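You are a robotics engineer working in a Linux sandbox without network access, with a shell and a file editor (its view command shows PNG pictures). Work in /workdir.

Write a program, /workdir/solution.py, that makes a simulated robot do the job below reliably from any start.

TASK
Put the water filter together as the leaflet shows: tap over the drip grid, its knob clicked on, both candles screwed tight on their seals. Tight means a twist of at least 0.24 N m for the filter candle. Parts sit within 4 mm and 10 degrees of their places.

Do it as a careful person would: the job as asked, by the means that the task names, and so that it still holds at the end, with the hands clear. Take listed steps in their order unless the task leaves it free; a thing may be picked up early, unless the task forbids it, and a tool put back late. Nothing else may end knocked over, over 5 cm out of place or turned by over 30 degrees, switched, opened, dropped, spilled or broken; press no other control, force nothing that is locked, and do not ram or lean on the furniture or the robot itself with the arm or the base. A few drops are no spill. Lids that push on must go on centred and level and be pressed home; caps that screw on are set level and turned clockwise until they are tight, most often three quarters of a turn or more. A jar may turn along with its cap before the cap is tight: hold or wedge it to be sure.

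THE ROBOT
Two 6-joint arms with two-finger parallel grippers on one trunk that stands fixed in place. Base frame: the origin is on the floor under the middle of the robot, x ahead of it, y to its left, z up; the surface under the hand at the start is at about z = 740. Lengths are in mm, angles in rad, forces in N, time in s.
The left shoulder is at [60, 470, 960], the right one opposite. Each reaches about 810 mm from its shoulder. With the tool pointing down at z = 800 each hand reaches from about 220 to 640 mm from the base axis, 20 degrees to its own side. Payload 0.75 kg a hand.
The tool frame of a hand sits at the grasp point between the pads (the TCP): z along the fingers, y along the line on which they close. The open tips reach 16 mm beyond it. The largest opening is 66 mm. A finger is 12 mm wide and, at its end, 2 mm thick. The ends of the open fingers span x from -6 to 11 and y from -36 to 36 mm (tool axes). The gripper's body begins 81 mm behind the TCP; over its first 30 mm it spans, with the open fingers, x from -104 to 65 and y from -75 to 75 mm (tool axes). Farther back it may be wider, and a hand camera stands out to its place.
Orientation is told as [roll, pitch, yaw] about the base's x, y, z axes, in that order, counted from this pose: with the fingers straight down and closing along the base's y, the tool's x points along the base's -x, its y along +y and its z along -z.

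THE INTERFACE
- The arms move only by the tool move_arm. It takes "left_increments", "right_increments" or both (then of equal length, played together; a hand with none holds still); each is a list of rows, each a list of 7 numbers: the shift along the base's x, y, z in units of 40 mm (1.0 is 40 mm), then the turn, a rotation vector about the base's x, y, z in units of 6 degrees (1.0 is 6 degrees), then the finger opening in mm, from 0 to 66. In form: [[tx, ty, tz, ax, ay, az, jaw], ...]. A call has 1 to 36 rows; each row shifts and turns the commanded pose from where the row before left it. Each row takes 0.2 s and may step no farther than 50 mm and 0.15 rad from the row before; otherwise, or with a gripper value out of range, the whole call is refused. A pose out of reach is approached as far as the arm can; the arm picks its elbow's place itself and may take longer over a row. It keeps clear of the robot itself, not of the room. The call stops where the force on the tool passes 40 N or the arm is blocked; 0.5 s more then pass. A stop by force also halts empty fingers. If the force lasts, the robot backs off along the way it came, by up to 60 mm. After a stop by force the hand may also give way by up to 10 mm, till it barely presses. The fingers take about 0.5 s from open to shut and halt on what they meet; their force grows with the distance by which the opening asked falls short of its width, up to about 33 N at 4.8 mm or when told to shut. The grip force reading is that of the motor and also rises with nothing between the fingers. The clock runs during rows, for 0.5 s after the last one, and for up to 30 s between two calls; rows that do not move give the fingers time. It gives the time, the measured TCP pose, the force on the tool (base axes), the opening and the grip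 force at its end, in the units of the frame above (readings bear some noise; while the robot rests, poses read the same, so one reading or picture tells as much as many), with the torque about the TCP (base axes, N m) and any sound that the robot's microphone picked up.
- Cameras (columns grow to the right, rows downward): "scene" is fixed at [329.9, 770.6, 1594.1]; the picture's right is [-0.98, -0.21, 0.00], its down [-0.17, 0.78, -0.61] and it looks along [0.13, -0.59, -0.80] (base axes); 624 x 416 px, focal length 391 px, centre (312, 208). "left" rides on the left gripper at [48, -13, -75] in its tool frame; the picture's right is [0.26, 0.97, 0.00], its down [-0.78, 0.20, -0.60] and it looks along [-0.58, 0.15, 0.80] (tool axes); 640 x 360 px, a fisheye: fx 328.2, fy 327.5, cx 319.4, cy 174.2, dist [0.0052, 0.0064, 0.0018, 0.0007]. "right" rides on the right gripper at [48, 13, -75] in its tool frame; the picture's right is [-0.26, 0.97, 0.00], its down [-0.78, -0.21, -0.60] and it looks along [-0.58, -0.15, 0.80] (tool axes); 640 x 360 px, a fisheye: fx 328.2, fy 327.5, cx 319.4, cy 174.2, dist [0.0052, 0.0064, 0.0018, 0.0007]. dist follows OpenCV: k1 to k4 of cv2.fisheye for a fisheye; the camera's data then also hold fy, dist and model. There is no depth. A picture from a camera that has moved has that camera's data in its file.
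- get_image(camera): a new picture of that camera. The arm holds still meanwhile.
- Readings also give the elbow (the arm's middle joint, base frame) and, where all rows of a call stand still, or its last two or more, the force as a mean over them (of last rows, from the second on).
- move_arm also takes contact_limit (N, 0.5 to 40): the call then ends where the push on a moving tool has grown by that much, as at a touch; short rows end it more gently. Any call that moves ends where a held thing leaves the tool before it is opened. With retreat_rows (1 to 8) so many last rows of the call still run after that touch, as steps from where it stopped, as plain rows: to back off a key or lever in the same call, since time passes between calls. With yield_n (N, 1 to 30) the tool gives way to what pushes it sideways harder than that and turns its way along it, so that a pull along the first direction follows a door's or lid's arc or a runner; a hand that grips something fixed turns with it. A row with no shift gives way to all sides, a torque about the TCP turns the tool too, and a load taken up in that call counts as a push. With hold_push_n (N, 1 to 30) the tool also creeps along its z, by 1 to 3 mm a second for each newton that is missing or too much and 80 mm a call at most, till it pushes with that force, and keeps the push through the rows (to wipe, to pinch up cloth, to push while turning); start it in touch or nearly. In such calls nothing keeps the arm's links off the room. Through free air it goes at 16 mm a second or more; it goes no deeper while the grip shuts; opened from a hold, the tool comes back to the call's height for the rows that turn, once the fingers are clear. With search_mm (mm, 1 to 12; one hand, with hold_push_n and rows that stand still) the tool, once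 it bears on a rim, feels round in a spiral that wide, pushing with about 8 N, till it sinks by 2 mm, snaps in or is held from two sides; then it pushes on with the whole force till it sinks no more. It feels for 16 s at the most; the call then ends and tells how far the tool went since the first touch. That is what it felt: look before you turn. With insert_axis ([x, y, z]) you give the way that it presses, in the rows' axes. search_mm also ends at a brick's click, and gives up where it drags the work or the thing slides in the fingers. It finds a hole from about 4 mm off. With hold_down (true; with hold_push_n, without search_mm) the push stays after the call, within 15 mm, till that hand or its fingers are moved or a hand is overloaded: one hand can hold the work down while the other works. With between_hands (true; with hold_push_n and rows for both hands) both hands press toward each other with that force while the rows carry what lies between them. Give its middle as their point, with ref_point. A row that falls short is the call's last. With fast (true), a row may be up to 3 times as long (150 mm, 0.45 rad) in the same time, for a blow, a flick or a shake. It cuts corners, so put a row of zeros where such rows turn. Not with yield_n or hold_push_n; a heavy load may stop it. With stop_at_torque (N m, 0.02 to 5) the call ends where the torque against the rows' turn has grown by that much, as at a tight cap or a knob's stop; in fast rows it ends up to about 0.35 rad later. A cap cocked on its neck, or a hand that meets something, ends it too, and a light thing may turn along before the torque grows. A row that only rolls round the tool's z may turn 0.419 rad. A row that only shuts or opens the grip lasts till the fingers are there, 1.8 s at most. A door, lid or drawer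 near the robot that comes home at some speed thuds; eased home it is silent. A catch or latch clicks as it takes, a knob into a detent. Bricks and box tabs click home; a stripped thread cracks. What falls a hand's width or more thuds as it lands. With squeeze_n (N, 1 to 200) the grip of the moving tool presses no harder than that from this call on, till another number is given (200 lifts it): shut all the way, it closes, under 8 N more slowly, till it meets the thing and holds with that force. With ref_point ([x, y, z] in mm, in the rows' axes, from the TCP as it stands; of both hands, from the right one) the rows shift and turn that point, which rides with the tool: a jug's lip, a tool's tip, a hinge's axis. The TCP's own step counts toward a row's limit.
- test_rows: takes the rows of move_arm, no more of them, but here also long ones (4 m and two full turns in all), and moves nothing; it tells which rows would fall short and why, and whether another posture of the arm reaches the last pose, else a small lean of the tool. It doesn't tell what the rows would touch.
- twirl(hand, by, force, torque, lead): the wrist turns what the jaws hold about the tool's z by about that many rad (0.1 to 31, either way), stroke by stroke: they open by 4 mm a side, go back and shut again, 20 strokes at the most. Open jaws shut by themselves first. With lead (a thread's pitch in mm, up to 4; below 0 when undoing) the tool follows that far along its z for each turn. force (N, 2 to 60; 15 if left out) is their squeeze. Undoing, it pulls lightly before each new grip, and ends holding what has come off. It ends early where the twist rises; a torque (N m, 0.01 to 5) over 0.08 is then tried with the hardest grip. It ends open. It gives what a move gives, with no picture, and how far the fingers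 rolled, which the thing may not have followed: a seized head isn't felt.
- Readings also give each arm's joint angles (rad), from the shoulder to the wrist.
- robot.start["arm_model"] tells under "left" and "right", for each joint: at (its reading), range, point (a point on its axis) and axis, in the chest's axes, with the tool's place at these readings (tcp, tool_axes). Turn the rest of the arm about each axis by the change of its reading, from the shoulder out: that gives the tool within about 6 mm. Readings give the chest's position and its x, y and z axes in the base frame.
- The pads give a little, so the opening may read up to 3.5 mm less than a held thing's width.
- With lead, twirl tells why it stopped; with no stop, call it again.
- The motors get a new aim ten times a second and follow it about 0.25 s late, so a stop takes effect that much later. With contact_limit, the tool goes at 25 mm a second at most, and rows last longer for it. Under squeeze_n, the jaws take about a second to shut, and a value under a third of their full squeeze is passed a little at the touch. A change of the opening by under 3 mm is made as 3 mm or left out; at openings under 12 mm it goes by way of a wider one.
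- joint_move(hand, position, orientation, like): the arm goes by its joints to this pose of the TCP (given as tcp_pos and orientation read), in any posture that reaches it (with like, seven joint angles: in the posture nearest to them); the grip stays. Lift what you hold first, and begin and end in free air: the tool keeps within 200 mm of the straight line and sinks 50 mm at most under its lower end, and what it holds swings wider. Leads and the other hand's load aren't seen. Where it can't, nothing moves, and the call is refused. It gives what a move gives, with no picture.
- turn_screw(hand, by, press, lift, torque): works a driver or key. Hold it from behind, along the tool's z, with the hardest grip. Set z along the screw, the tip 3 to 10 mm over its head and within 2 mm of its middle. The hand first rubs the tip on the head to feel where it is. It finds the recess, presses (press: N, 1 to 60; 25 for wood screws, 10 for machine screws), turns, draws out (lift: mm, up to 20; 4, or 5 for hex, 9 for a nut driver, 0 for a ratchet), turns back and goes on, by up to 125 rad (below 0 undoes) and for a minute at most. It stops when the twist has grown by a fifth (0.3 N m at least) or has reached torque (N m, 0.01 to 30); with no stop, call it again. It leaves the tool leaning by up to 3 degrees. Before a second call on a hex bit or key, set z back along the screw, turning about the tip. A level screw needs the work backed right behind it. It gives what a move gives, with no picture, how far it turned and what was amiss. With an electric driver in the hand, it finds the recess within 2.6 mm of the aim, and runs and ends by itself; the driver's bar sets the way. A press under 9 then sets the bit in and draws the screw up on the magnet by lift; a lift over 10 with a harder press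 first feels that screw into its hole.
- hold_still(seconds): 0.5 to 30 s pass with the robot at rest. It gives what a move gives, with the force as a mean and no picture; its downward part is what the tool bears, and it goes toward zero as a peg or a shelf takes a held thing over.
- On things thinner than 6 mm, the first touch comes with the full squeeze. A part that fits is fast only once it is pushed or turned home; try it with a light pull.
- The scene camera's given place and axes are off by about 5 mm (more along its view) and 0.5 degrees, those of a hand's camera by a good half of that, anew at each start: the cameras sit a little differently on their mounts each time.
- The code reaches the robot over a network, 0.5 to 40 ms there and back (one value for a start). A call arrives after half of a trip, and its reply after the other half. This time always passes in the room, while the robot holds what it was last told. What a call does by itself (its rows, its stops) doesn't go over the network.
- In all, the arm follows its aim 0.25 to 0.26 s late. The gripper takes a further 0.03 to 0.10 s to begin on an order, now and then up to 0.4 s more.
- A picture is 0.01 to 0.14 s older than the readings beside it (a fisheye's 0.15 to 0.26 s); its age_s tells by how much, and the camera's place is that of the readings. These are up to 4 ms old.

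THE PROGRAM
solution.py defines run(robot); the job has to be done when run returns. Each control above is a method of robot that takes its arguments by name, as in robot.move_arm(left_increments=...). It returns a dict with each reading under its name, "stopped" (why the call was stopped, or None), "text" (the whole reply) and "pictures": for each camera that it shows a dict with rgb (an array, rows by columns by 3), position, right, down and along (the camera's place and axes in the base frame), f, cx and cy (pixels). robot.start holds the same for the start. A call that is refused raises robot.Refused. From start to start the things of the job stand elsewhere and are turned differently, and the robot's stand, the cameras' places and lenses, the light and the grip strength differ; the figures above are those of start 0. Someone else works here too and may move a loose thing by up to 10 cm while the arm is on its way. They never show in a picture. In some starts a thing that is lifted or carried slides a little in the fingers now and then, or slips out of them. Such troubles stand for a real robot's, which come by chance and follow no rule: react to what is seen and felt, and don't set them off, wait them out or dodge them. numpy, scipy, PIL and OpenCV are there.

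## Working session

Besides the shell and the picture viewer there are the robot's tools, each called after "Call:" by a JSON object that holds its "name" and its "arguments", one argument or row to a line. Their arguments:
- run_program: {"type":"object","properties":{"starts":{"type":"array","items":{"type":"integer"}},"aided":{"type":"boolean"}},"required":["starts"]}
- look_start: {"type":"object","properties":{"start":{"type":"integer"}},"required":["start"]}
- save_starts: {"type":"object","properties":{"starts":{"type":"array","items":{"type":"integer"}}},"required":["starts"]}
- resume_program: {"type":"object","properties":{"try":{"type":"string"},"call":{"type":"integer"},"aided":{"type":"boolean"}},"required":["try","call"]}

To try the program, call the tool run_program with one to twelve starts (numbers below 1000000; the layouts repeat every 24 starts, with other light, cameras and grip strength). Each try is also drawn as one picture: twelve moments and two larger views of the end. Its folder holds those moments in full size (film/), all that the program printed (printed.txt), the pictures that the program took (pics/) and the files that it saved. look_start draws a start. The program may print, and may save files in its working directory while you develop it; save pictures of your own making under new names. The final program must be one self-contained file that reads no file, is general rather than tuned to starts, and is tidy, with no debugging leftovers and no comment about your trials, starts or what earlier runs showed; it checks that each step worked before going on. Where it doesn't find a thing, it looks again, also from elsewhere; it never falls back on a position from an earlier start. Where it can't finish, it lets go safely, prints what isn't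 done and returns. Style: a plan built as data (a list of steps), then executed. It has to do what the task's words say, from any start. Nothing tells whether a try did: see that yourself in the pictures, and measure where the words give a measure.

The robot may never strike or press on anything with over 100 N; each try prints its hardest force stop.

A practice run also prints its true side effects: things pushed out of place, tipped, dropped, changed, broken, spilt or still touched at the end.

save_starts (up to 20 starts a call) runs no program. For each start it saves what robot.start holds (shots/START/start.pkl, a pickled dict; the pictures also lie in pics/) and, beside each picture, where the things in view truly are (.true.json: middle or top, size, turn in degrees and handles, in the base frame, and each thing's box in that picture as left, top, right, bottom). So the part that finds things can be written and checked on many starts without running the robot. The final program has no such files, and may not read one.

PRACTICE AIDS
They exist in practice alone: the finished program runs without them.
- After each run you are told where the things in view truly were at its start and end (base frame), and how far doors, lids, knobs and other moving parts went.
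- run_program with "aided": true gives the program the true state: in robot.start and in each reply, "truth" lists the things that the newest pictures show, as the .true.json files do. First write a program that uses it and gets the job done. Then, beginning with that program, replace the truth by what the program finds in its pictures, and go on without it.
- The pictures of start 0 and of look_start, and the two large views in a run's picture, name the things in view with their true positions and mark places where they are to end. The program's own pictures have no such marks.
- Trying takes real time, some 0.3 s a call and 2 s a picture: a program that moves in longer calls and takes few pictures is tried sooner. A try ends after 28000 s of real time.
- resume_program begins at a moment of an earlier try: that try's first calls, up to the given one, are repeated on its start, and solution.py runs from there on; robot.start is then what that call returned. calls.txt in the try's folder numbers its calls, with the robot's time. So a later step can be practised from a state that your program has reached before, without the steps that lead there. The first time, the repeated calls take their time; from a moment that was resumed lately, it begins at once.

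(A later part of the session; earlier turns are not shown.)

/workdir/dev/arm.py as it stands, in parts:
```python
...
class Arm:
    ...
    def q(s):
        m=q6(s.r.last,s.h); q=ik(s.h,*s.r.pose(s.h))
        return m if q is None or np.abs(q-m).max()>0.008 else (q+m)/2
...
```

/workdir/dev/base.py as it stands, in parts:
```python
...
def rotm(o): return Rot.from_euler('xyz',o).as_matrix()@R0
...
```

```bash
cd /workdir; head -64 runs/007_start0/printed.txt; python3 - <<'E'
import pickle
L=pickle.load(open('/workdir/runs/007_start0/log.pkl','rb'))
ks=set()
for n,k,o in L: ks|=set(o)
print(ks)
E
```

```text
right [ 300. -450. 1050.] err [-1.  -1.9  4.5] [ 0.5 -0.1  0.1] [-1 -1  1 -1  1 -1] [ 11 -14  20 -15 -10  13] 
left [485. 216. 963.] err [-1.8  1.2 -5.4] [-0.2  2.4 -0.3] [-1  1 -1  1 -1 -1] [  8  -1   7 -24 -36  19] 
left [485. 216. 963.] err [-1.2  1.9 -5.1] [ 0.3  2.2 -0.3] [ 1 -1  1 -1 -1  1] [ 13 -39  27 -25 -37  23] 
left [ 409.  191. 1024.] err [-1.4  0.6 -2.9] [-0.3  1.5 -0.2] [ 1 -1 -1  1  1  1] [ 12 -28  -5 -14  -9  17] 
left [ 409.  191. 1024.] err [-0.8  1.4 -2.9] [ 0.   1.2 -0.2] [ 1 -1  1 -1 -1  1] [ 11 -27  11 -19 -15  16] 
left [414. 395. 976.] err [-2.9  0.3  2.1] [-0.8  1.6 -0.2] [-1 -1  1  1 -1 -1] [  8 -22  25 -19 -44  18] 
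left [414. 395. 976.] err [-3.   0.4  1.9] [-0.8  1.6 -0.2] [ 1 -1  1 -1 -1  1] [ 15 -22  24 -30 -43  26] 
left [ 398.  360. 1017.] err [-1.3  0.2 -1.4] [-0.8  1.2 -0.1] [ 1  1 -1  1  1  1] [ 15  12  -4 -14 -11  20] 
left [ 398.  360. 1017.] err [-0.6  1.1  0.8] [-0.7  0.7 -0.3] [ 1 -1  1 -1 -1  1] [ 14 -21  15 -21 -16  21] 
left [405. 103. 956.] err [-1.3  3.4 -4.9] [ 0.5  1.2 -0.1] [ 1  1 -1 -1  1 -1] [ 10  12 -16 -15  -5   6] 
left [405. 103. 956.] err [-1.   1.7 -5.1] [ 0.3  1.1 -0.1] [ 1 -1 -1 -1 -1  1] [  8 -28 -12 -15  -9  11] 
left [408. 192. 904.] err [-2.5  3.5 -2.2] [ 0.7 -0.3 -0.1] [-1 -1  1 -1 -1  1] [ -6 -13  -7  12   1  -5] 
left [408. 192. 904.] err [-3.5  4.2 -2.9] [0.9 0.3 0.2] [-1  1 -1  1  1 -1] [ -6  24 -23  20   0 -17] 
left [420. 204. 892.] err [-1.4  1.6 -0.2] [0.  0.  0.6] [-1  1 -1  1 -1  1] [ -4  24 -16  11  -3  -9] 
left [408. 192. 904.] err [-3.8  1.9 -0.8] [ 0.5 -0.   0. ] [ 1 -1 -1  1  1 -1] [ -3 -12 -22  19   4 -18] 
left [396. 180. 916.] err [-3.3  1.8 -1.4] [ 0.2  0.2 -0. ] [ 1 -1 -1  1  1 -1] [  1 -13 -21   8   4  -7] 
left [408. 192. 904.] err [-1.   1.2  0.3] [ 0.6 -0.5 -0.1] [-1  1  0 -1 -1  1] [ -9  24  -6  15  -4 -11] 
left [ 455.  298. 1040.] err [-0.1  1.8 -3.7] [-0.3  1.4  0.4] [-1  1 -1 -1  1 -1] [  6   5  -3 -20 -10   0] 
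left [ 455.  298. 1040.] err [ 0.3  1.9 -4. ] [-0.2  1.5  0.3] [ 1 -1  1 -1 -1  1] [ 13 -35  18 -18 -19   9] 
left [ 394.  332. 1005.] err [-1.6  2.2  0.6] [-0.4  0.9 -0.1] [-1 -1  1 -1 -1  1] [  7 -20  11 -18 -18  18] 
left [ 394.  332. 1005.] err [-1.9  1.6 -0.7] [-0.5  0.8 -0. ] [ 1  0  1 -1 -1  1] [ 12  -1   6 -18 -12  15] 
left [511. 267. 996.] err [-1.1  0.6 -5.8] [1.2 2.6 0.1] [ 1  1 -1 -1  1 -1] [  4 -25  43  -6 -54  -3] 
left [511. 267. 996.] err [-1.  -0.1 -8. ] [ 1.   2.8 -0. ] [ 0 -1  1  0 -1  0] [  1 -65  56  -3 -57   3] 
left [ 306.  240. 1036.] err [-0.9  2.1  2.8] [ 0.2 -0.5 -0.2] [ 1 -1  1 -1  1  1] [ 2 -9  8  1 -2  7] 
left [ 306.  240. 1036.] err [-1.4  0.7 -0.4] [0.1 0.1 0.1] [-1  1  0  1 -1  1] [-7 22 -3  7 -7 -1] 
left [478. 145. 947.] err [-2.9  1.9 -6.7] [ 1.4  2.6 -0.2] [-1  1 -1  1  1 -1] [  0  -2  16   3 -51  -4] 
left [478. 145. 947.] err [-2.4  2.8 -6.8] [ 1.7  2.3 -0.6] [ 1 -1  1 -1 -1  0] [  7 -40  32  -4 -58   5] 
left [303. 136. 996.] err [-1.5  1.6 -1.4] [-0.2  1.1 -0.1] [ 1 -1  1  1  1  1] [ 11 -19   4 -13  -1  18] 
left [303. 136. 996.] err [-0.5  1.3  0.3] [-0.   0.4 -0.1] [ 1  0 -1 -1 -1  1] [  8   2  -9 -13  -9  11] 
left [315. 148. 984.] err [-1.   2.9 -2.6] [ 0.2  0.6 -0.1] [-1  1  1 -1 -1  1] [  3  21  -1 -13  -3  15] 
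left [303. 136. 996.] err [-0.1  3.  -0.8] [ 0.2  0.7 -0. ] [ 1  0 -1 -1  1  0] [ 11   0 -12 -15  -5  10] 
left [ 291.  124. 1008.] err [-0.7  2.  -3.6] [ 0.5  0.7 -0. ] [ 1  1 -1 -1  1  0] [  8  14 -14 -13   0   6] 
left [303. 136. 996.] err [-0.4  2.4 -1.3] [-0.   0.4 -0.2] [-1 -1  1 -1 -1  1] [  3 -16   0 -13  -3  15] 
left [ 286.  184. 1083.] err [-1.1 -0.1  2.3] [-0.1  0.5 -0.6] [ 1 -1  1 -1 -1 -1] [  8 -20  20 -20 -16  15] 
left [ 286.  184. 1083.] err [-0.8 -0.2  0.3] [-0.   0.5 -0.6] [ 1  0  1 -1 -1  1] [  8  -2  13 -19 -10  20] 
left [380. 261. 974.] err [-3.4  1.1 -2.3] [-0.6  1.3 -0.5] [-1  1  1  1 -1 -1] [  7  20   3 -26 -12  27] 
left [380. 261. 974.] err [-0.9  1.5 -0.5] [-0.2  0.7 -0.3] [ 1  0 -1 -1 -1  1] [ 12   0  -8 -23 -12  24] 
left [ 311.  210. 1026.] err [-0.4  2.8  3.2] [-0.2  0.7 -0.3] [ 1 -1 -1 -1  1  1] [ 18 -13  -1 -29 -14  31] 
left [ 311.  210. 1026.] err [-0.6  3.  -0.5] [ 0.2  0.8 -0.3] [ 1  1  1 -1 -1  1] [ 16  21  10 -24 -17  27] 
left [ 418.  173. 1009.] err [-1.5  1.4 -4.8] [ 0.4  2.5 -0.3] [-1  1 -1  1  1 -1] [  8  -1   8 -21 -34  15] 
left [ 418.  173. 1009.] err [-0.1  2.6 -4.8] [ 0.7  2.1 -0.3] [ 1 -1  1 -1 -1  1] [ 15 -39  27 -23 -41  22] 
left [ 377.  167. 1039.] err [-0.4  0.9 -0.9] [-0.   0.8 -0.3] [ 1 -1 -1 -1  1  1] [ 10 -23  -5 -18  -6  16] 
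left [ 377.  167. 1039.] err [-0.1  0.4 -0.7] [-0.1  0.6 -0.3] [ 1 -1  1 -1 -1  1] [ 10 -23  13 -18 -11  17] 
left [440. 306. 928.] err [-3.3  2.5 -1.6] [-0.2  1.1 -0.5] [-1  1  1 -1 -1 -1] [  5  19   6 -22 -17  21] 
left [440. 306. 928.] err [-2.1  3.  -1.4] [-0.4  0.8 -0.5] [ 1  0 -1 -1 -1  1] [ 15   0 -14 -21 -11  31] 
left [452. 318. 916.] err [-2.8  4.2 -1.8] [-0.3  0.9 -0.3] [-1  1 -1 -1 -1  1] [  9  21 -17 -20 -10  28] 
left [440. 306. 928.] err [-1.8  2.7  0.2] [-0.2  0.8  0.2] [ 1 -1  0 -1  1  1] [ 13 -18   0 -18  -9  16] 
left [428. 294. 940.] err [-2.6  3.1  0.5] [-0.1  0.8 -0.2] [ 1 -1  1 -1  1 -1] [ 12 -15   6 -16  -9  12] 
left [440. 306. 928.] err [-3.   3.3 -2.5] [-0.1  1.1 -0.1] [-1  1 -1 -1 -1  1] [  7  18 -14 -20 -14  22] 
left [ 494.  325. 1004.] err [-1.6  1.  -3.9] [-0.6  2.4 -0.3] [-1  1 -1  1  1 -1] [  8  -2  10 -18 -31  14] 
left [ 494.  325. 1004.] err [-1.   2.1 -3.9] [-0.4  2.  -0.2] [ 1 -1  1 -1 -1  1] [ 15 -38  25 -25 -35  22] 
left [ 314.   -4. 1009.] err [-1.   1.7 -6.2] [ 0.8  0.2 -0.2] [ 1  1 -1 -1  1  1] [  2  18 -28  -3  10   6] 
left [ 314.   -4. 1009.] err [-1.5  1.  -1. ] [0.3 0.4 0.1] [-1  0 -1  1  1  1] [ -4  -2 -10   3  -2   2] 
left [422. 345. 978.] err [-2.6  0.9  1.2] [-0.4  2.1 -0.1] [-1 -1  1  1 -1 -1] [  6 -30  29 -13 -45  10] 
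left [422. 345. 978.] err [-2.5  1.5  1. ] [ 0.  2. -0.] [ 1 -1  1 -1 -1  1] [ 11 -31  28 -17 -46  15] 
left [ 426.  299. 1025.] err [-1.1 -1.  -1.5] [-0.5  1.8 -0. ] [ 1  1 -1  1  1  1] [ 10   2   7 -15 -20  12] 
left [ 426.  299. 1025.] err [-0.8 -0.  -1.2] [-0.3  1.8 -0. ] [ 1 -1  1 -1 -1  1] [ 11 -36  26 -22 -30  13] 
left [430. 380. 950.] err [-5.2 -1.2  0.4] [ 0.5  2.6 -1.5] [-1  1  1  1 -1 -1] [    5    33    27  2705   -44 -2682] 
left [ 350.  380. 1000.] err [-1.9 -2.2  6.7] [-0.9  1.2 -0.3] [ 1  1 -1  1  1  1] [  9  17  17 -16 -35  20] 
left [ 300.  450. 1050.] err [-1.1 -0.6 10.5] [-0.8  0.5 -0.7] [-1 -1  1 -1  1 -1] [  6 -22  47 -20 -39  18] 
right [ 511. -100.  956.] err [-0.4 -0.5 -9.2] [-1.5 -0.  -0. ] [ 1  1 -1 -1  1  1] [ -3   5 -12  14   5  -2] 
right [ 511. -100.  956.] err [-0.4  0.9 -6. ] [-0.9  0.1 -0. ] [-1 -1 -1  1  0 -1] [ -9 -34   0  17  -5  -8] 
right [ 386. -270. 1031.] err [-1.1 -0.5  0.1] [0.1 2.  0.4] [-1 -1  1  1  1 -1] [  9 -34  30 -16 -37  14] 
right [ 386. -270. 1031.] err [-1.  -1.2 -0.5] [-0.3  1.9  0.5] [ 1 -1  1 -1 -1  1] [ 13 -34  30 -18 -45  19] 
{'right_wrist_torque', 'left_wrist_torque', 'taken', 'chest axes', 'right_elbow', 'left_mean force', 'left_wrist_force', 'truth', 'left_elbow', 'arm_model', 'left_tcp_pos', 'text', 'chest position', 'right_orientation', 'right_joint angles', 'pictures', 'right_wrist_force', 'right_tcp_pos', "right joints allow a turn about the tool's z of", 'left_width', 'right hand out of reach, approached as far as the arm can', 'clock', 'left_orientation', 'right_mean force', 'right_finger_force', "left joints allow a turn about the tool's z of", 'left_finger_force', 'right_width', 'left hand out of reach, approached as far as the arm can', 'stopped', 'left_joint angles'}
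```

```bash
cd /workdir; python3 - <<'E'
import pickle,cv2,numpy as np
exec(open('dev/base.py').read()); exec(open('dev/kin.py').read())
L=pickle.load(open('/workdir/runs/007_start0/log.pkl','rb'))
ims=[]
for i,(n,k,o) in enumerate(L):
    if 'left_tcp_pos' in o: last=o
    if n=='get_image' and k['camera']=='left':
        c=o['pictures']['left']; R=rotm(last['left_orientation'])
        ims.append(c['rgb'][:,:,::-1])
        if len(ims)%4==0 or len(ims)>28: print(i,last['left_width'],np.round(R.T@(c['position']-last['left_tcp_pos']),1),np.round(R.T@c['along'],3),c['age_s'],o['taken'])
g=ims[-7:-1]
cv2.imwrite('dev/m.png',np.clip(cv2.vconcat([cv2.hconcat(g[i*2:i*2+2]) for i in range(3)])*1.8,0,255).astype(np.uint8))
E
```

```text
14 65.9 [ 47.5 -13.6 -74.1] [-0.578  0.154  0.801] 0.228 
26 65.9 [ 48.3 -13.4 -73.8] [-0.577  0.154  0.802] 0.223 
38 65.9 [ 48.7 -13.3 -73.7] [-0.577  0.154  0.802] 0.21 
50 65.9 [ 47.6 -13.1 -73.8] [-0.577  0.154  0.802] 0.212 
62 65.9 [ 47.8 -12.6 -73.9] [-0.576  0.155  0.803] 0.224 
74 65.9 [ 47.4 -13.3 -73.8] [-0.577  0.153  0.802] 0.208 
86 65.9 [ 47.1 -13.  -73.7] [-0.577  0.155  0.802] 0.234 
89 65.9 [ 48.3 -13.2 -73.8] [-0.577  0.153  0.802] 0.225 
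91 50.0 [ 48.4 -13.3 -74. ] [-0.576  0.152  0.803] 0.211 
93 35.0 [ 48.2 -13.4 -73.9] [-0.576  0.154  0.803] 0.22 
95 20.0 [ 48.4 -13.3 -73.7] [-0.577  0.153  0.803] 0.239 
97 8.0 [ 48.4 -13.4 -73.7] [-0.576  0.153  0.803] 0.215 
99 0.0 [ 48.1 -13.5 -73.7] [-0.577  0.153  0.802] 0.224 
101 65.9 [ 48.1 -13.5 -73.7] [-0.576  0.154  0.803] 0.21 
```

View /workdir/dev/m.png

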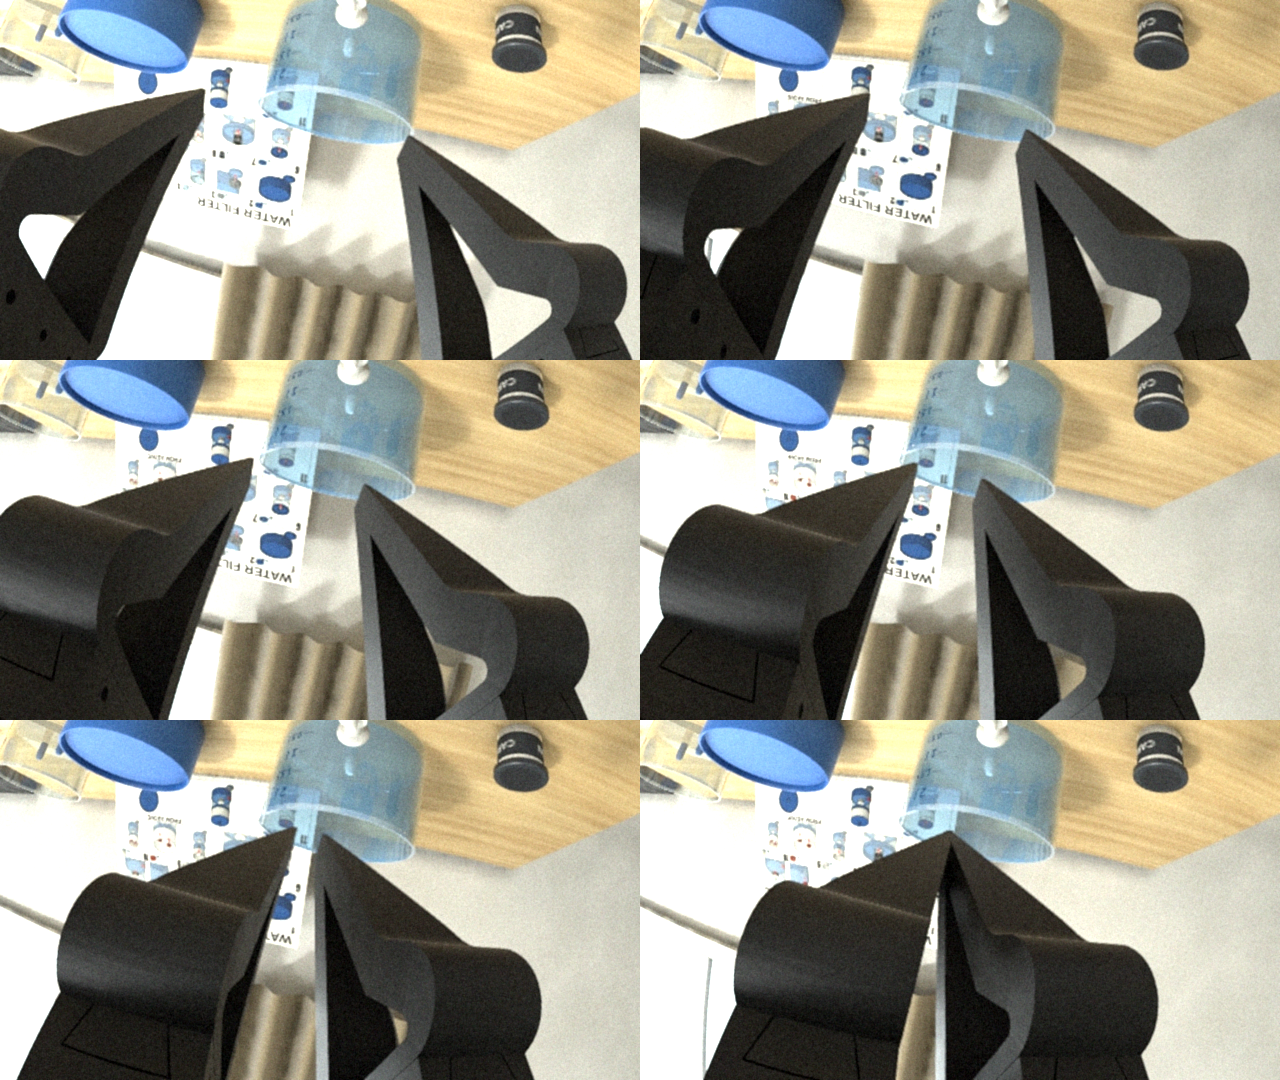

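```bash
cd /workdir; mkdir -p src; cat > src/a_geom.py <<'E'
"""Assembles the gravity water filter in the order of its leaflet, with two arms and three cameras."""
from collections import namedtuple

import cv2
import numpy as np
from scipy.spatial.transform import Rotation

UP = np.array([0.0, 0.0, 1.0])
TABLE = 740.0


# ---------------------------------------------------------------- poses

def turn(w):
    return Rotation.from_rotvec(w).as_matrix()


def turn_of(R):
    return Rotation.from_matrix(R).as_rotvec()


def about_y(a):
    c, s = np.cos(a), np.sin(a)
    return np.array([[c, 0, s], [0, 1, 0], [-s, 0, c]])


def about_z(a):
    c, s = np.cos(a), np.sin(a)
    return np.array([[c, -s, 0], [s, c, 0], [0, 0, 1]])


def wrap(a):
    return (a + np.pi) % (2 * np.pi) - np.pi


def unit(v):
    return v / (np.linalg.norm(v, axis=-1, keepdims=True) + 1e-12)


def bearing(v):
    return float(np.arctan2(v[1], v[0]))


def level(a):
    return np.array([np.cos(a), np.sin(a), 0.0])


class Pose:
    """A rigid frame: origin p (mm) and axes R (columns)."""

    def __init__(self, p=(0, 0, 0), R=None):
        self.p = np.array(p, float)
        self.R = np.eye(3) if R is None else np.array(R, float)

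    def __matmul__(self, other):
        return Pose(self.p + self.R @ other.p, self.R @ other.R)

    def inv(self):
        return Pose(-self.R.T @ self.p, self.R.T)

    def out(self, points):
        return np.asarray(points, float) @ self.R.T + self.p

    def into(self, points):
        return (np.asarray(points, float) - self.p) @ self.R

    def moved(self, shift, w=(0, 0, 0)):
        return Pose(self.p + shift, turn(w) @ self.R)

    def up(self, height):
        return Pose(self.p + height * UP, self.R)

    def to(self, other):
        """Shift and rotation vector that lead from this pose to the other."""
        return np.r_[other.p - self.p, turn_of(other.R @ self.R.T)]

    @property
    def yaw(self):
        return bearing(self.R[:, 0])

    @property
    def tilt(self):
        return float(np.arccos(np.clip(self.R[2, 2], -1, 1)))
E
cat > src/b_shapes.py <<'E'


# ---------------------------------------------------------------- the parts' shapes

BLUE, WHITE, GREY, BLACK = (45, 80, 140), (195, 190, 180), (140, 143, 148), (36, 36, 36)
RED, ORANGE, WOOD, ICE, GLASS = (160, 38, 32), (175, 62, 35), (175, 145, 98), (135, 155, 168), (195, 195, 188)

# A solid of revolution. Its profile lists (radius, height, sharp) from the top outward and down.
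Solid = namedtuple("Solid", "colour profile at clear", defaults=((0.0, 0.0), False))

ARM = 128.0
STUD = 42.0
HOLES = [(0.0, 0.0)] + [(r * np.cos(a), r * np.sin(a)) for r, n in ((11.0, 6), (22.0, 12))
                        for a in np.arange(n) * 2 * np.pi / n]

SHAPES = {
    "stand": [
        Solid(BLUE, [(0, 66, 0), (90.5, 66, 1), (90.5, 72, 1), (95, 72, 1), (95, 0, 1), (0, 0, 0)]),
        Solid(BLUE, [(0, 4, 0), (31.5, 4, 1), (31.5, 14, 1), (35, 14, 1), (35, 0, 1), (0, 0, 0)], (ARM, 0))],
    "grid": [Solid(GREY, [(0, 18, 0), (30, 18, 1), (30, 0, 1), (0, 0, 0)])],
    "tap tank": [
        Solid(ICE, [(85, 114, 1), (85, 118, 1), (88, 118, 1), (88, 114, 1), (85, 114, 0)]),
        Solid(WHITE, [(0, 58, 0), (3, 58, 0), (4.5, 55, 0), (4.5, 46, 0), (12, 46, 1), (12, 20, 1), (6, 20, 0), (6, 4, 1), (0, 4, 0)], (ARM, 0)),
        Solid(WHITE, [(0, 36, 0), (3, 36, 0), (5, 32, 0), (5, 20, 0), (0, 20, 0)])],
    "knob": [Solid(RED, [(0, 17.5, 0), (13, 17.5, 1), (13, 0, 1), (0, 0, 0)])],
    "cage": [Solid(WHITE, [(0, 68, 0), (7, 68, 1), (7, 36, 0), (29, 36, 1), (29, 33, 0), (28, 33, 0), (28, 0, 1), (0, 0, 0)])],
    "dish": [Solid(BLUE, [(23.5, 8, 1), (23.5, 18, 1), (27.5, 18, 1), (27.5, 12, 0), (85, 12, 1), (85, 32, 1), (90, 32, 1),
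                          (90, 10, 1), (83, 10, 0), (83, 0, 0), (80, 0, 0), (80, 8, 0), (23.5, 8, 0)])],
    "cartridge": [Solid(BLACK, [(0, 51, 0), (27, 51, 1), (27, 43, 1), (22, 43, 0), (22, 0, 0), (0, 0, 0)])],
    "candle tank": [
        Solid(GLASS, [(85, 92, 1), (85, 96, 1), (88, 96, 1), (88, 92, 1), (85, 92, 0)]),
        Solid(BLUE, [(0, 50, 0), (4.5, 50, 0), (7, 46, 0), (7, 22, 1), (0, 22, 0)], (STUD, 0)),
        Solid(BLUE, [(0, 50, 0), (4.5, 50, 0), (7, 46, 0), (7, 22, 1), (0, 22, 0)], (-STUD, 0))],
    "seal": [Solid(ORANGE, [(9, 0, 1), (9, 9, 1), (17, 9, 1), (17, 0, 1), (9, 0, 0)])],
    "candle": [
        Solid(WHITE, [(0, 72, 0), (15, 72, 0), (20, 70.5, 0), (23.5, 67, 0), (25, 62, 0), (25, 10, 0), (0, 10, 0)]),
        Solid(BLUE, [(25, 10, 1), (26.5, 10, 0), (26.5, 0, 1), (0, 0, 0)])],
    "lid": [Solid(BLUE, [(0, 45, 0), (14, 45, 1), (14, 20, 1), (88, 14, 0), (90, 12, 0), (90, 8, 1), (83, 8, 0), (83, 0, 0), (0, 0, 0)])],
}
E
cat > src/c_vision.py <<'E'


# ---------------------------------------------------------------- pictures

class View:
    """A picture with its lens and the pose of its camera (x right, y down, z along the view)."""

    def __init__(self, picture):
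        self.rgb = cv2.GaussianBlur(np.asarray(picture["rgb"], np.float32), (0, 0), 0.6)
        self.f = np.array([picture["f"], picture.get("fy", picture["f"])], float)
        self.centre = np.array([picture["cx"], picture["cy"]], float)
        self.dist = np.array(picture["dist"], float) if picture.get("model") == "fisheye" else None
        axes = np.column_stack([picture["right"], picture["down"], picture["along"]])
        self.pose = Pose(picture["position"], Rotation.from_matrix(axes).as_matrix())
        self.free = np.ones(self.rgb.shape[:2], np.uint8)

    def lens(self, q):
        """Pixels of points that are given in the camera's frame."""
        if self.dist is None:
            return q[..., :2] / np.maximum(q[..., 2:], 1.0) * self.f + self.centre
        r = np.hypot(q[..., 0], q[..., 1]) + 1e-9
        t = np.arctan2(r, q[..., 2])
        k, u = self.dist, t * t
        bent = t * (1 + u * (k[0] + u * (k[1] + u * (k[2] + u * k[3]))))
        return q[..., :2] * (bent / r)[..., None] * self.f + self.centre

    def pixels(self, points):
        return self.lens(self.pose.into(points))

    def sample(self, image, uv, outside=None):
        """Values of an image at the pixels uv (rows by columns by 2)."""
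        uv = np.clip(uv, -50, 5000).astype(np.float32)
        if outside is None:
            return cv2.remap(image, uv, None, cv2.INTER_LINEAR, borderMode=cv2.BORDER_REPLICATE)
        return cv2.remap(image, uv, None, cv2.INTER_NEAREST, borderMode=cv2.BORDER_CONSTANT, borderValue=outside)

    def open_at(self, uv):
        """Whether these pixels lie in the picture and clear of the robot."""
        return self.sample(self.free, uv[None], 0)[0] > 0 if len(uv) else np.zeros(0, bool)


def outline(shape, eye, pitch):
    """Creases and contours of a shape as seen from eye, about one sample for each pitch (rad) of the view.

    A row holds point, tangent, a direction across the edge, solid, profile corner, and the face seen on either side.
    """
    rows = []
    for k, solid in enumerate(shape):
        rz = np.array(solid.profile, float)[:, :2]
        run = np.diff(rz, axis=0)
        normal = unit(np.column_stack([-run[:, 1], run[:, 0]]))
        base = np.array([*solid.at, 0.0])
        e = eye - base
        far, side = np.hypot(e[0], e[1]), bearing(e)
        closed = np.allclose(rz[0], rz[-1])
        for i, (r, z) in enumerate(rz[:-1]):
            step = pitch * np.hypot(far, e[2] - z)
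            if r > 0 and (i or closed or True):
                a = np.linspace(0, 2 * np.pi, int(np.clip(2 * np.pi * r / step, 8, 160)), endpoint=False) + 0.1
                c, s = np.cos(a), np.sin(a)
                before, after = normal[i - 1] if i or closed else normal[i], normal[i]
                facing = np.array([n[0] * (far * np.cos(a - side) - r) + n[1] * (e[2] - z) > 0 for n in (before, after)])
                convex = before[0] * after[1] - before[1] * after[0] < 0
                keep = (facing[0] != facing[1]) & convex | facing.all(0) & bool(solid.profile[i][2])
                contour = facing[0] != facing[1]
                along = np.where(facing[1][:, None], -unit(run[i]), unit(run[i - 1]))
                inner = np.where(facing[1], after[1], before[1])
                rows.append(np.column_stack([
                    base[0] + r * c, base[1] + r * s, z + 0 * c, -s, c, 0 * c,
                    along[:, 0] * c, along[:, 0] * s, along[:, 1],
                    k + 0 * c, i + 0 * c, inner, np.where(contour, np.nan, before[1])])[keep])
            n, length = normal[i], np.linalg.norm(run[i])
            cos = (r - n[1] / n[0] * (e[2] - z)) / max(far, 1e-6) if n[0] > 0.3 else 2
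            if abs(cos) < 1 and length > 2.5:
                m = int(np.clip(length / step, 1, 16))
                t = np.tile((np.arange(m) + 0.5) / m, 2)
                a = side + np.repeat([-1, 1], m) * np.arccos(cos)
                c, s, d = np.cos(a), np.sin(a), run[i] / length
                rr = r + t * run[i, 0]
                rows.append(np.column_stack([
                    base[0] + rr * c, base[1] + rr * s, z + t * run[i, 1], d[0] * c, d[0] * s, d[1] + 0 * c,
                    n[0] * c, n[0] * s, n[1] + 0 * c, k + 0 * c, i + t, n[1] + 0 * c, np.nan * c]))
    return np.vstack(rows)


def cast(shape, eye, rays, beyond):
    """Where rays from eye first meet the shape after the given distances: distance, and colour there."""
    best, colour = np.full(len(rays), np.inf), np.zeros((len(rays), 3))
    for solid in shape:
        rz = np.array(solid.profile, float)[:, :2]
        e = eye - np.array([*solid.at, 0.0])
        middle = np.array([0, 0, rz[:, 1].mean()]) - e
        ball = np.hypot(rz[:, 0], rz[:, 1] - rz[:, 1].mean()).max()
        near = np.flatnonzero(middle @ middle - (rays @ middle) ** 2 < ball * ball)
        if solid.clear or not len(near):
            continue
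        d = rays[near]
        dd, ed, ee = (d[:, :2] ** 2).sum(1)[:, None], (d[:, :2] @ e[:2])[:, None], e[:2] @ e[:2]
        r0, z0, (dr, dz) = rz[:-1, 0], rz[:-1, 1], np.diff(rz, axis=0).T
        flat = np.abs(dz) < 1e-6
        slope = np.where(flat, 0, dr / np.where(flat, 1, dz))
        u, v = r0 + slope * (e[2] - z0), slope * d[:, 2:]
        a, b, c = dd - v * v + 1e-12, ed - u * v, ee - u * u
        root = np.sqrt(np.maximum(b * b - a * c, 0))
        for sign in (-1, 1):
            t = np.where(flat, (z0 - e[2]) / (d[:, 2:] + 1e-12), (-b + sign * root) / a)
            r = np.sqrt(np.maximum(ee + t * (2 * ed + t * dd), 0))
            s = np.where(flat, (r - r0) / (dr + 1e-12), (e[2] + t * d[:, 2:] - z0) / (dz + 1e-12))
            t = np.where((flat | (root > 0)) & (s >= 0) & (s <= 1) & (t > beyond[near, None]), t, np.inf).min(1)
            nearer = near[t < best[near]]
            best[near] = np.minimum(best[near], t)
            colour[nearer] = solid.colour
    return best, colour
E
cat > dev/common.py <<'E'
import pickle,glob,sys,os,json,time
for f in sorted(glob.glob('/workdir/src/[abc]_*.py')): exec(open(f).read())
np.set_printoptions(suppress=True,linewidth=220,precision=2)
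NAMES={'filter stand':'stand','drip grid':'grid','tap tank':'tap tank','stone cage':'cage','middle dish':'dish','carbon cartridge':'cartridge','candle tank':'candle tank','filter lid':'lid','rubber seal':'seal','tap knob':'knob','filter candle':'candle'}
def truth_things(tr):
    out=[]
    for t in tr:
        if t['name'] not in NAMES: continue
        k=NAMES[t['name']]; y=np.radians(t['yaw']); p=np.array(t['centre'],float); p[2]=t['foot_top_z'][0]
        if k in('stand','tap tank'):
            y-=np.pi/2; p-=level(y)*(34 if k=='stand' else 26)
        out.append((k,Pose(p,about_z(y))))
    return out
def visible(view,things,k,pitch=0.015):
    kind,pose=things[k]
    o=outline(SHAPES[kind],pose.into(view.pose.p),pitch)
    P=pose.out(o[:,:3]); d=np.linalg.norm(P-view.pose.p,axis=1); rays=(P-view.pose.p)/d[:,None]
    ok=view.open_at(view.pixels(P))
    for kk,pp in things:
        t,_=cast(SHAPES[kk],pp.into(view.pose.p),rays@pp.R,0*d)
        ok&=t>d-1.5
    return o[ok],P[ok]
def draw(view,things,s=2,gain=1.3,raw=None):
    im=np.clip(cv2.resize((view.rgb if raw is None else raw.astype(np.float32))[:,:,::-1],None,fx=s,fy=s,interpolation=cv2.INTER_CUBIC)*gain,0,255).astype(np.uint8)
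    for k in range(len(things)):
        o,P=visible(view,things,k)
        for u,v in view.pixels(P): cv2.circle(im,(int(round((u+.5)*s-.5)),int(round((v+.5)*s-.5))),1,(0,255,0),-1)
    return im
def pics_of(run):
    L=pickle.load(open(run+'/log.pkl','rb')); out=[]; last={}
    for i,(n,k,o) in enumerate(L):
        last={**last,**{a:b for a,b in o.items() if a!='pictures'}}
        for c,p in o.get('pictures',{}).items(): out.append((i,c,p,last))
    return L,out
E
cat > dev/t.py <<'E'
exec(open('dev/common.py').read())
L,ps=pics_of('runs/007_start0'); th=truth_things(L[0][2]['truth'])
ims=[draw(View(ps[i][2]),th,1.5) for i in (1,2,4,8,45,50)]
cv2.imwrite('dev/m.png',cv2.vconcat([cv2.hconcat(ims[i:i+2]) for i in (0,2,4)]))
E
python3 dev/t.py
```

```text
(no output)
```

View /workdir/dev/m.png

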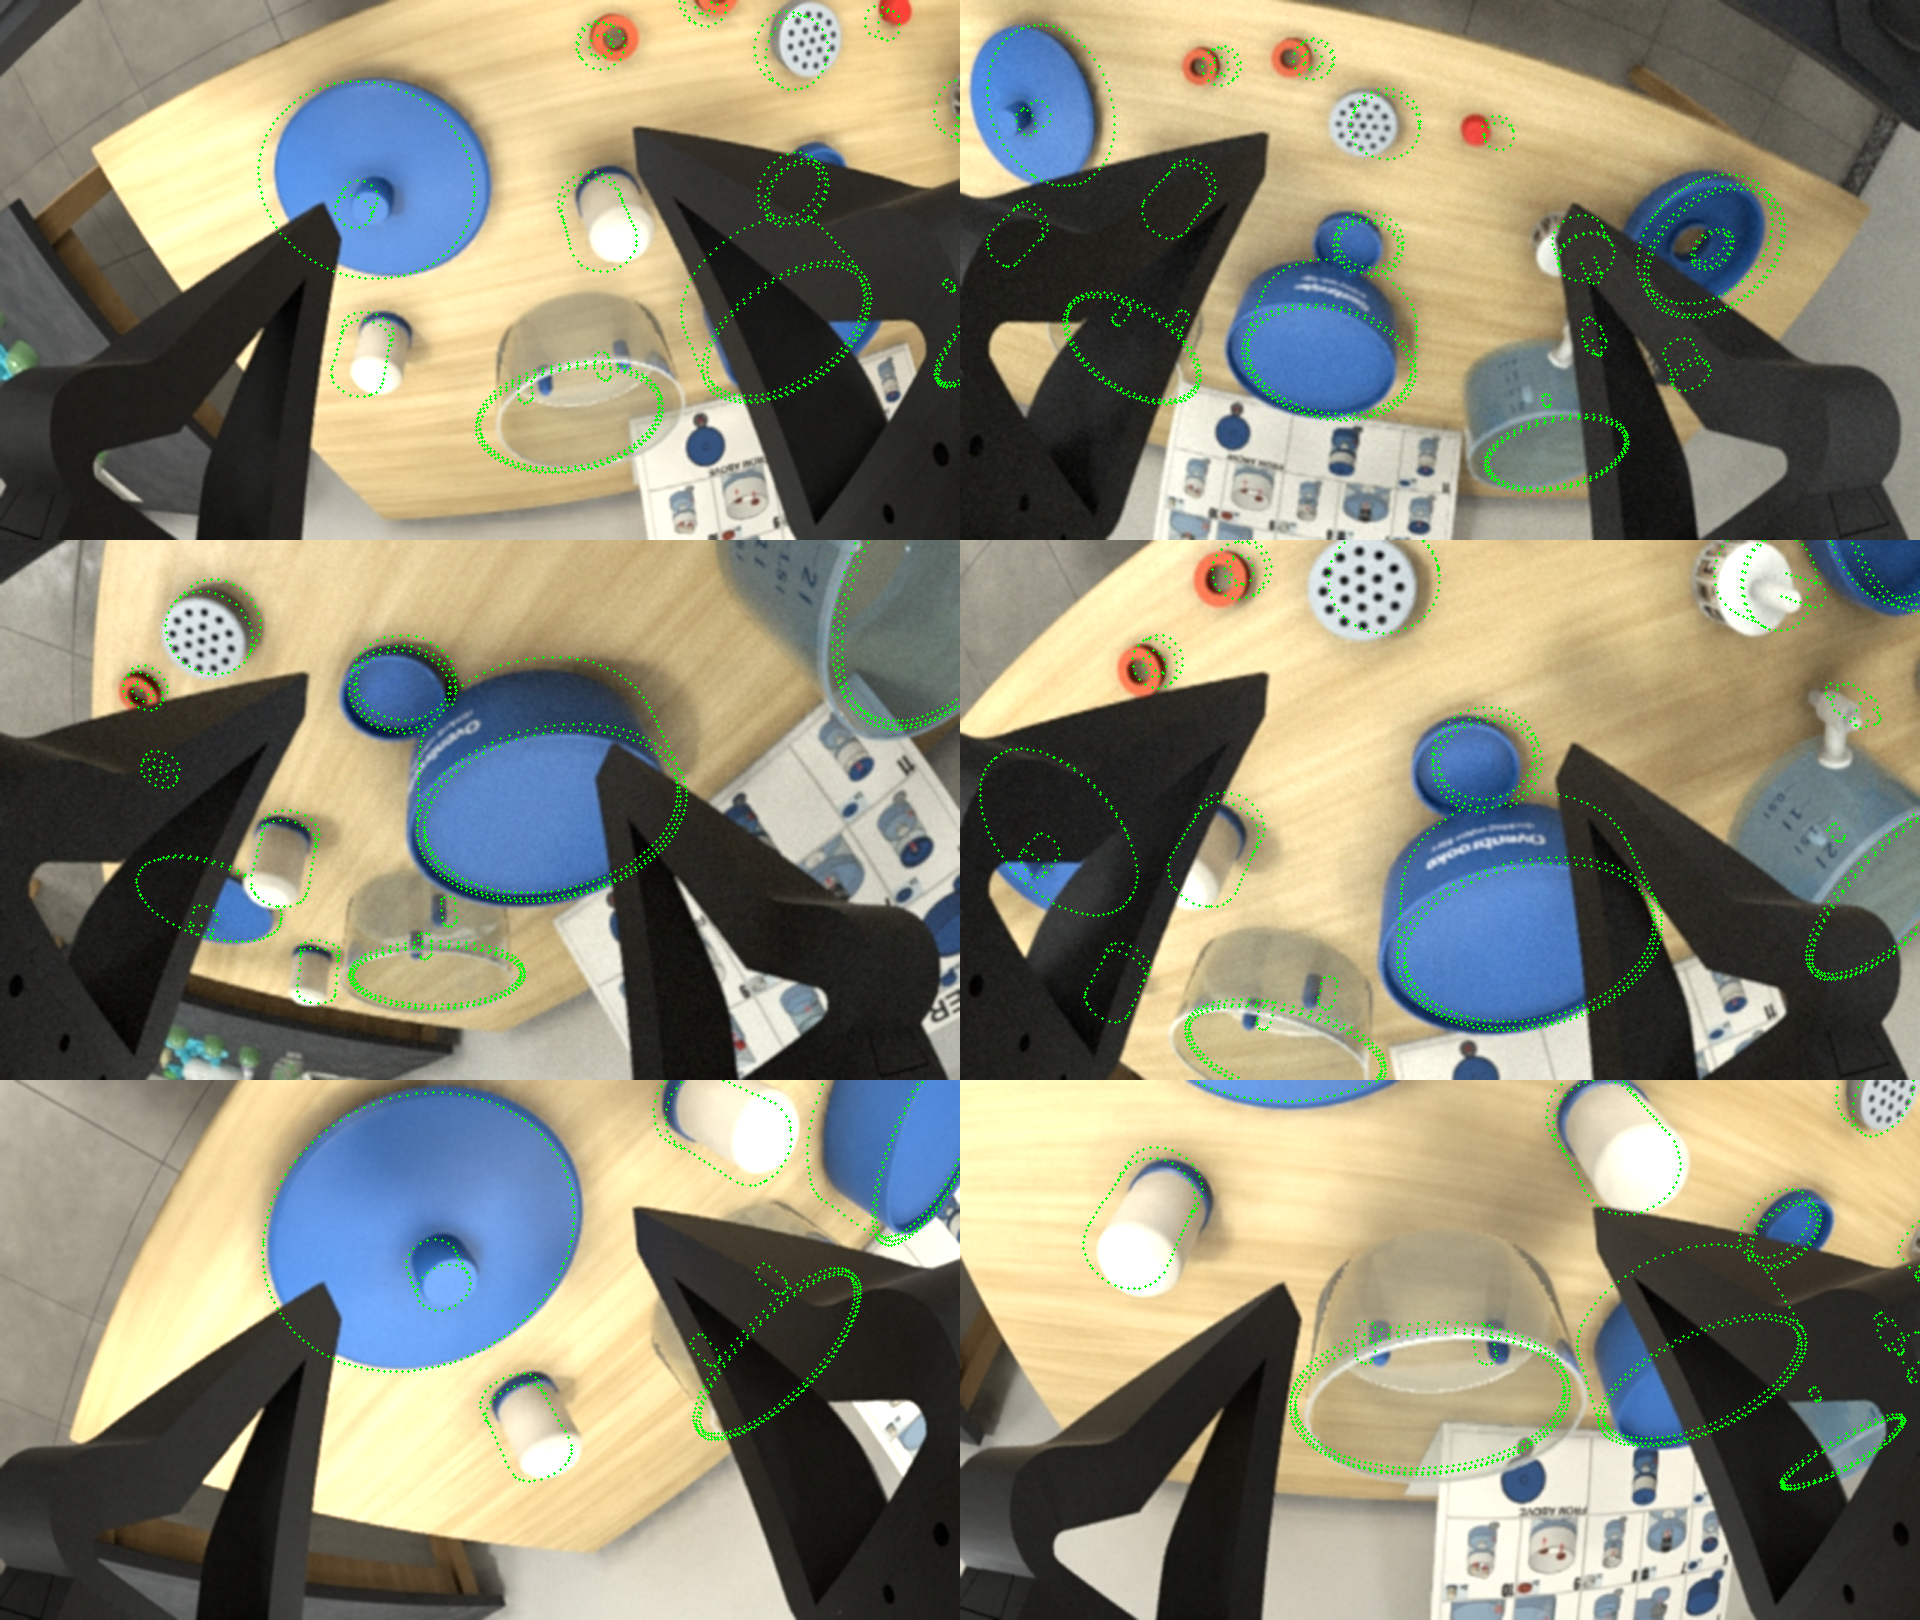

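```bash
cd /workdir; cat > dev/t.py <<'E'
exec(open('dev/common.py').read())
L,ps=pics_of('runs/007_start0')
g=[p for p in ps if p[1]=='right'][-7:]
def big(p):
    im=(p[2]['rgb'][:,:,::-1]/255.)**0.6*300
    im=np.clip(cv2.resize(cv2.GaussianBlur(im,(0,0),0.7),None,fx=2.5,fy=2.5,interpolation=cv2.INTER_CUBIC),0,255).astype(np.uint8)
    for x in range(0,640,50): cv2.line(im,(int(x*2.5),0),(int(x*2.5),12),(0,0,255),1); cv2.putText(im,str(x),(int(x*2.5),25),0,0.5,(0,0,255))
    for y in range(0,360,50): cv2.line(im,(0,int(y*2.5)),(12,int(y*2.5)),(0,0,255),1); cv2.putText(im,str(y),(14,int(y*2.5)),0,0.5,(0,0,255))
    return im
cv2.imwrite('dev/m.png',cv2.vconcat([big(g[0]),big(g[3])]))
E
python3 dev/t.py
```

```text
(no output)
```

View /workdir/dev/m.png

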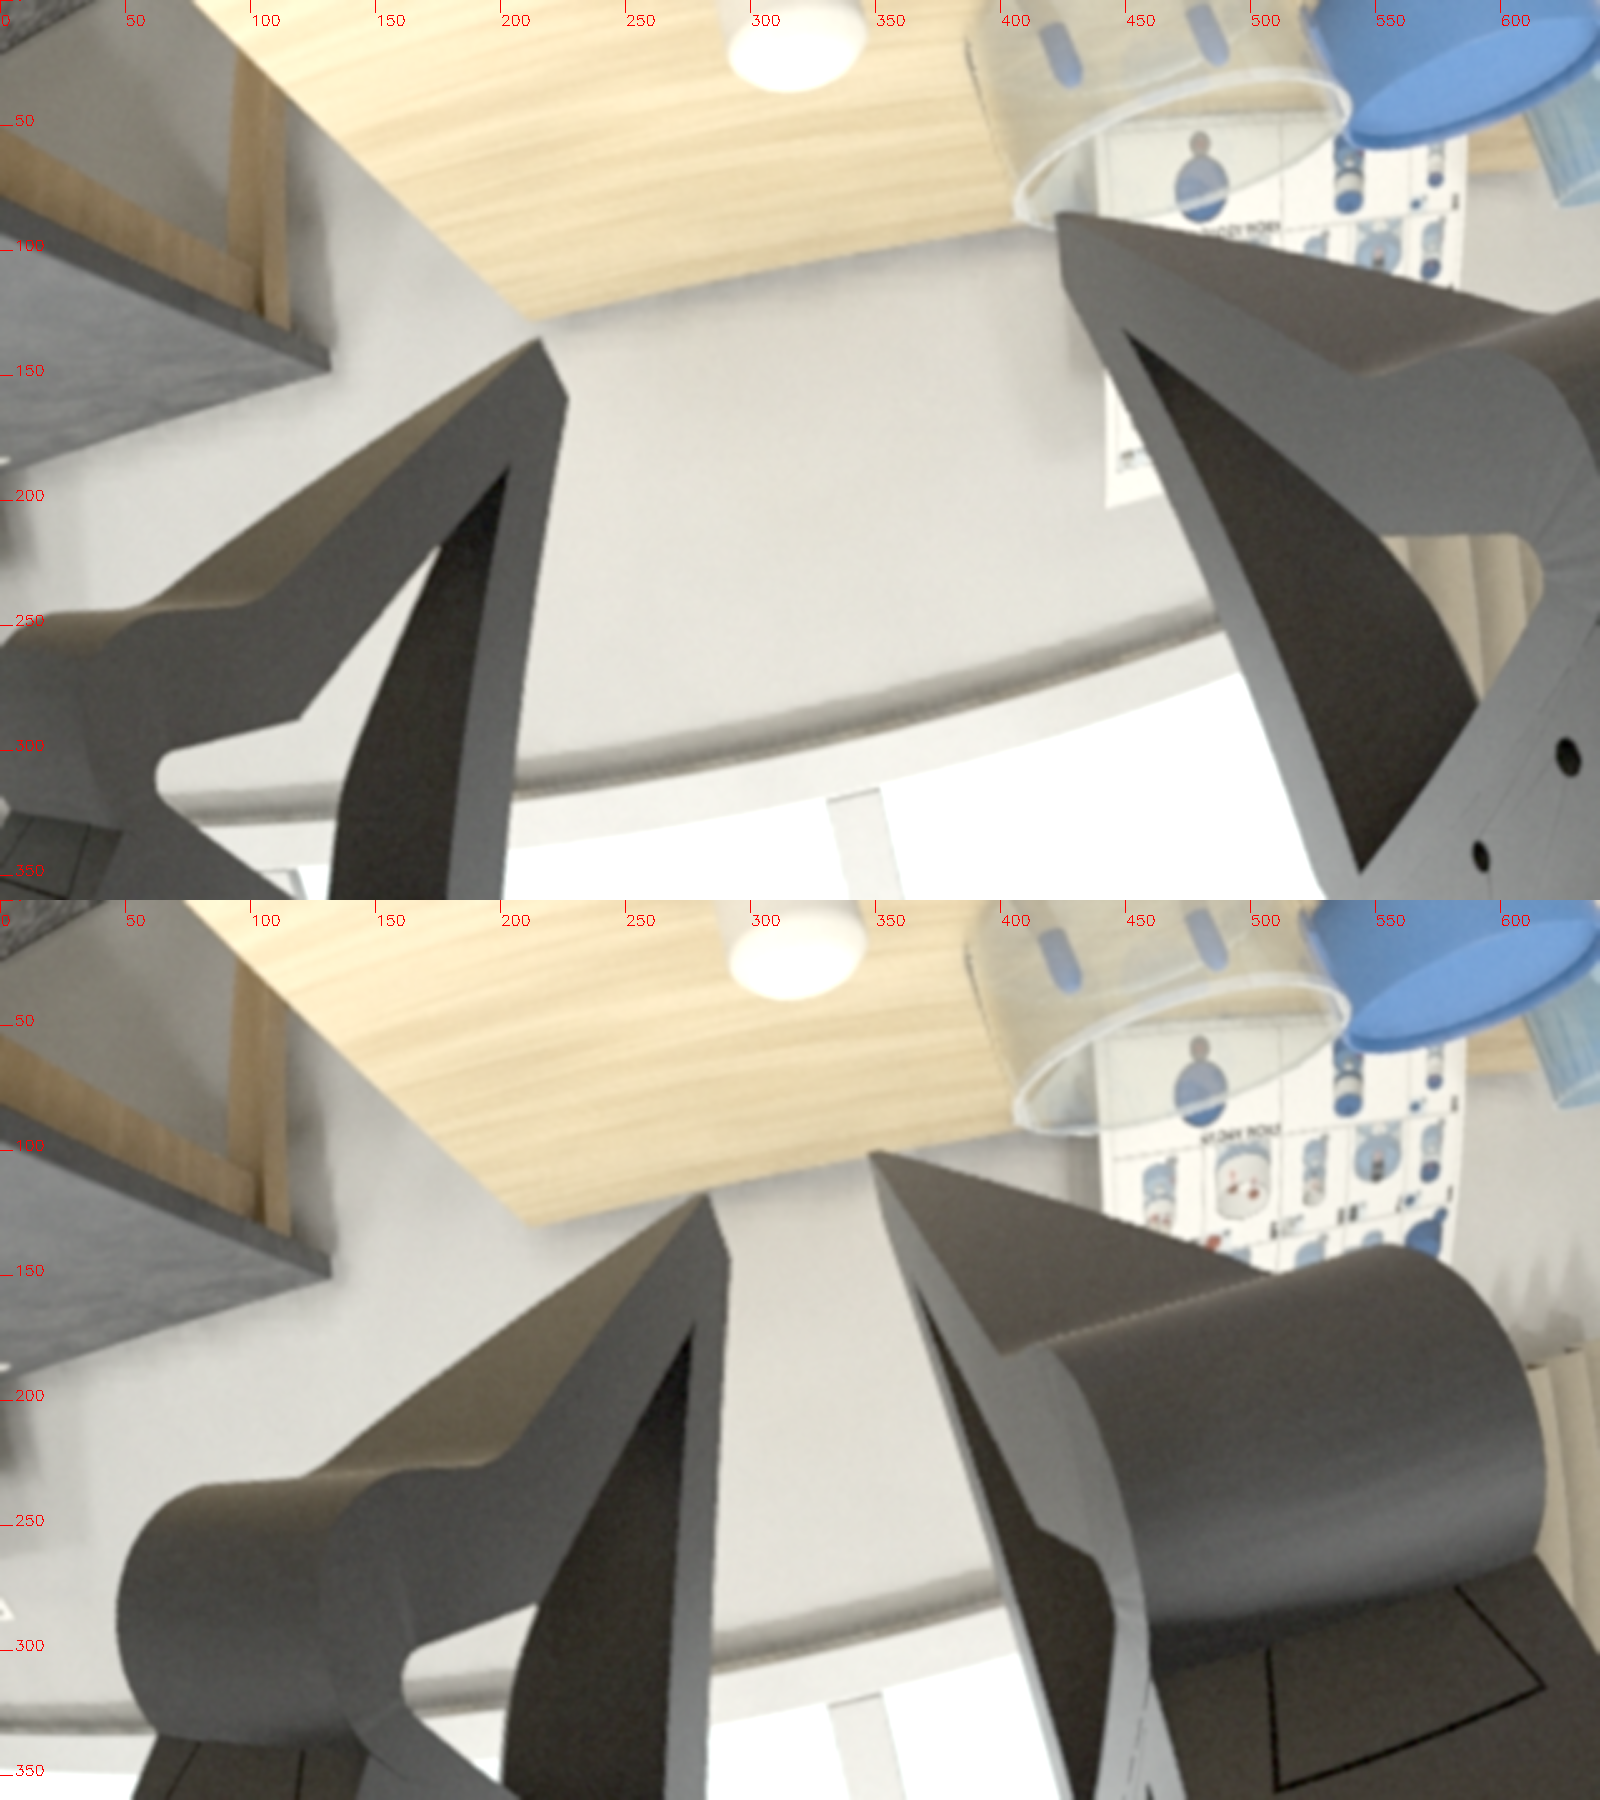

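```bash
cd /workdir; cat > dev/t.py <<'E'
exec(open('dev/common.py').read())
from scipy.optimize import least_squares
L,ps=pics_of('runs/007_start0')
v=View([p for p in ps if p[1]=='right'][-1][2])
def mount(s):
    a=np.array([-0.577,0.153*s,0.802]); r=np.array([0.2565*s,0.9666,0]); R=np.column_stack([r,np.cross(a,r),a])
    return Pose([48,-13.2*s,-74],Rotation.from_matrix(R).as_matrix())
v.pose=mount(-1)
obs={'A':[(-1,66,215.6,135),(-1,20,283,117),(1,66,423,84),(1,20,348,100)],
'B':[(-1,66,227.5,159),(-1,20,292,144),(1,66,425,114),(1,20,355,128)],
'Din':[(-1,66,102,241),(-1,20,197,225),(1,66,543,150),(1,20,402,182)],
'D':[(-1,66,57,243),(-1,20,123,230),(1,66,618,126),(1,20,512,150)],
'top':[(-1,20,85,234),(1,20,555,137),(-1,66,20,245)],
'out':[(-1,20,47,285),(1,20,618,210)],
'bot':[(-1,20,62,332),(1,20,613,261)],
'C':[(-1,66,203,330),(-1,20,283,330),(1,66,522,340),(1,20,422,345)],
}
for k,o in obs.items():
    f=lambda x:np.concatenate([v.pixels([x[0],s*(x[1]+w/2),x[2]])-[a,b] for s,w,a,b in o])
    r=least_squares(f,[0,0,0]); print(k,r.x,r.fun)
E
python3 dev/t.py
```

```text
A [ 5.79  1.28 19.85] [ 0.19 -0.72 -3.77  0.18 -3.26  1.46  0.29  0.54]
B [-4.73  1.27 20.01] [ 0.47 -0.25 -2.77 -0.14 -1.99  0.45  0.06  0.85]
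Din [ 16.75   7.45 -37.07] [ 0.78 -1.61 -5.26 -0.76 -3.64  2.32  0.23  1.12]
D [ 16.95  26.14 -35.46] [ 0.49 -1.55 -3.87  0.59 -3.    0.92  0.2   0.83]
top [ 22.23  29.64 -41.14] [-5.26  0.62 -1.3   0.28  4.57 -0.37]
out [ 21.24  30.93 -54.4 ] [-0.23 10.01 -2.29 -6.43]
bot [ 15.76  30.08 -58.36] [-0.05  0.36 -0.1  -0.23]
C [-28.57   7.87 -40.71] [  0.36  23.82  -4.05  22.3  -13.2  -28.09  -2.14 -10.87]
```

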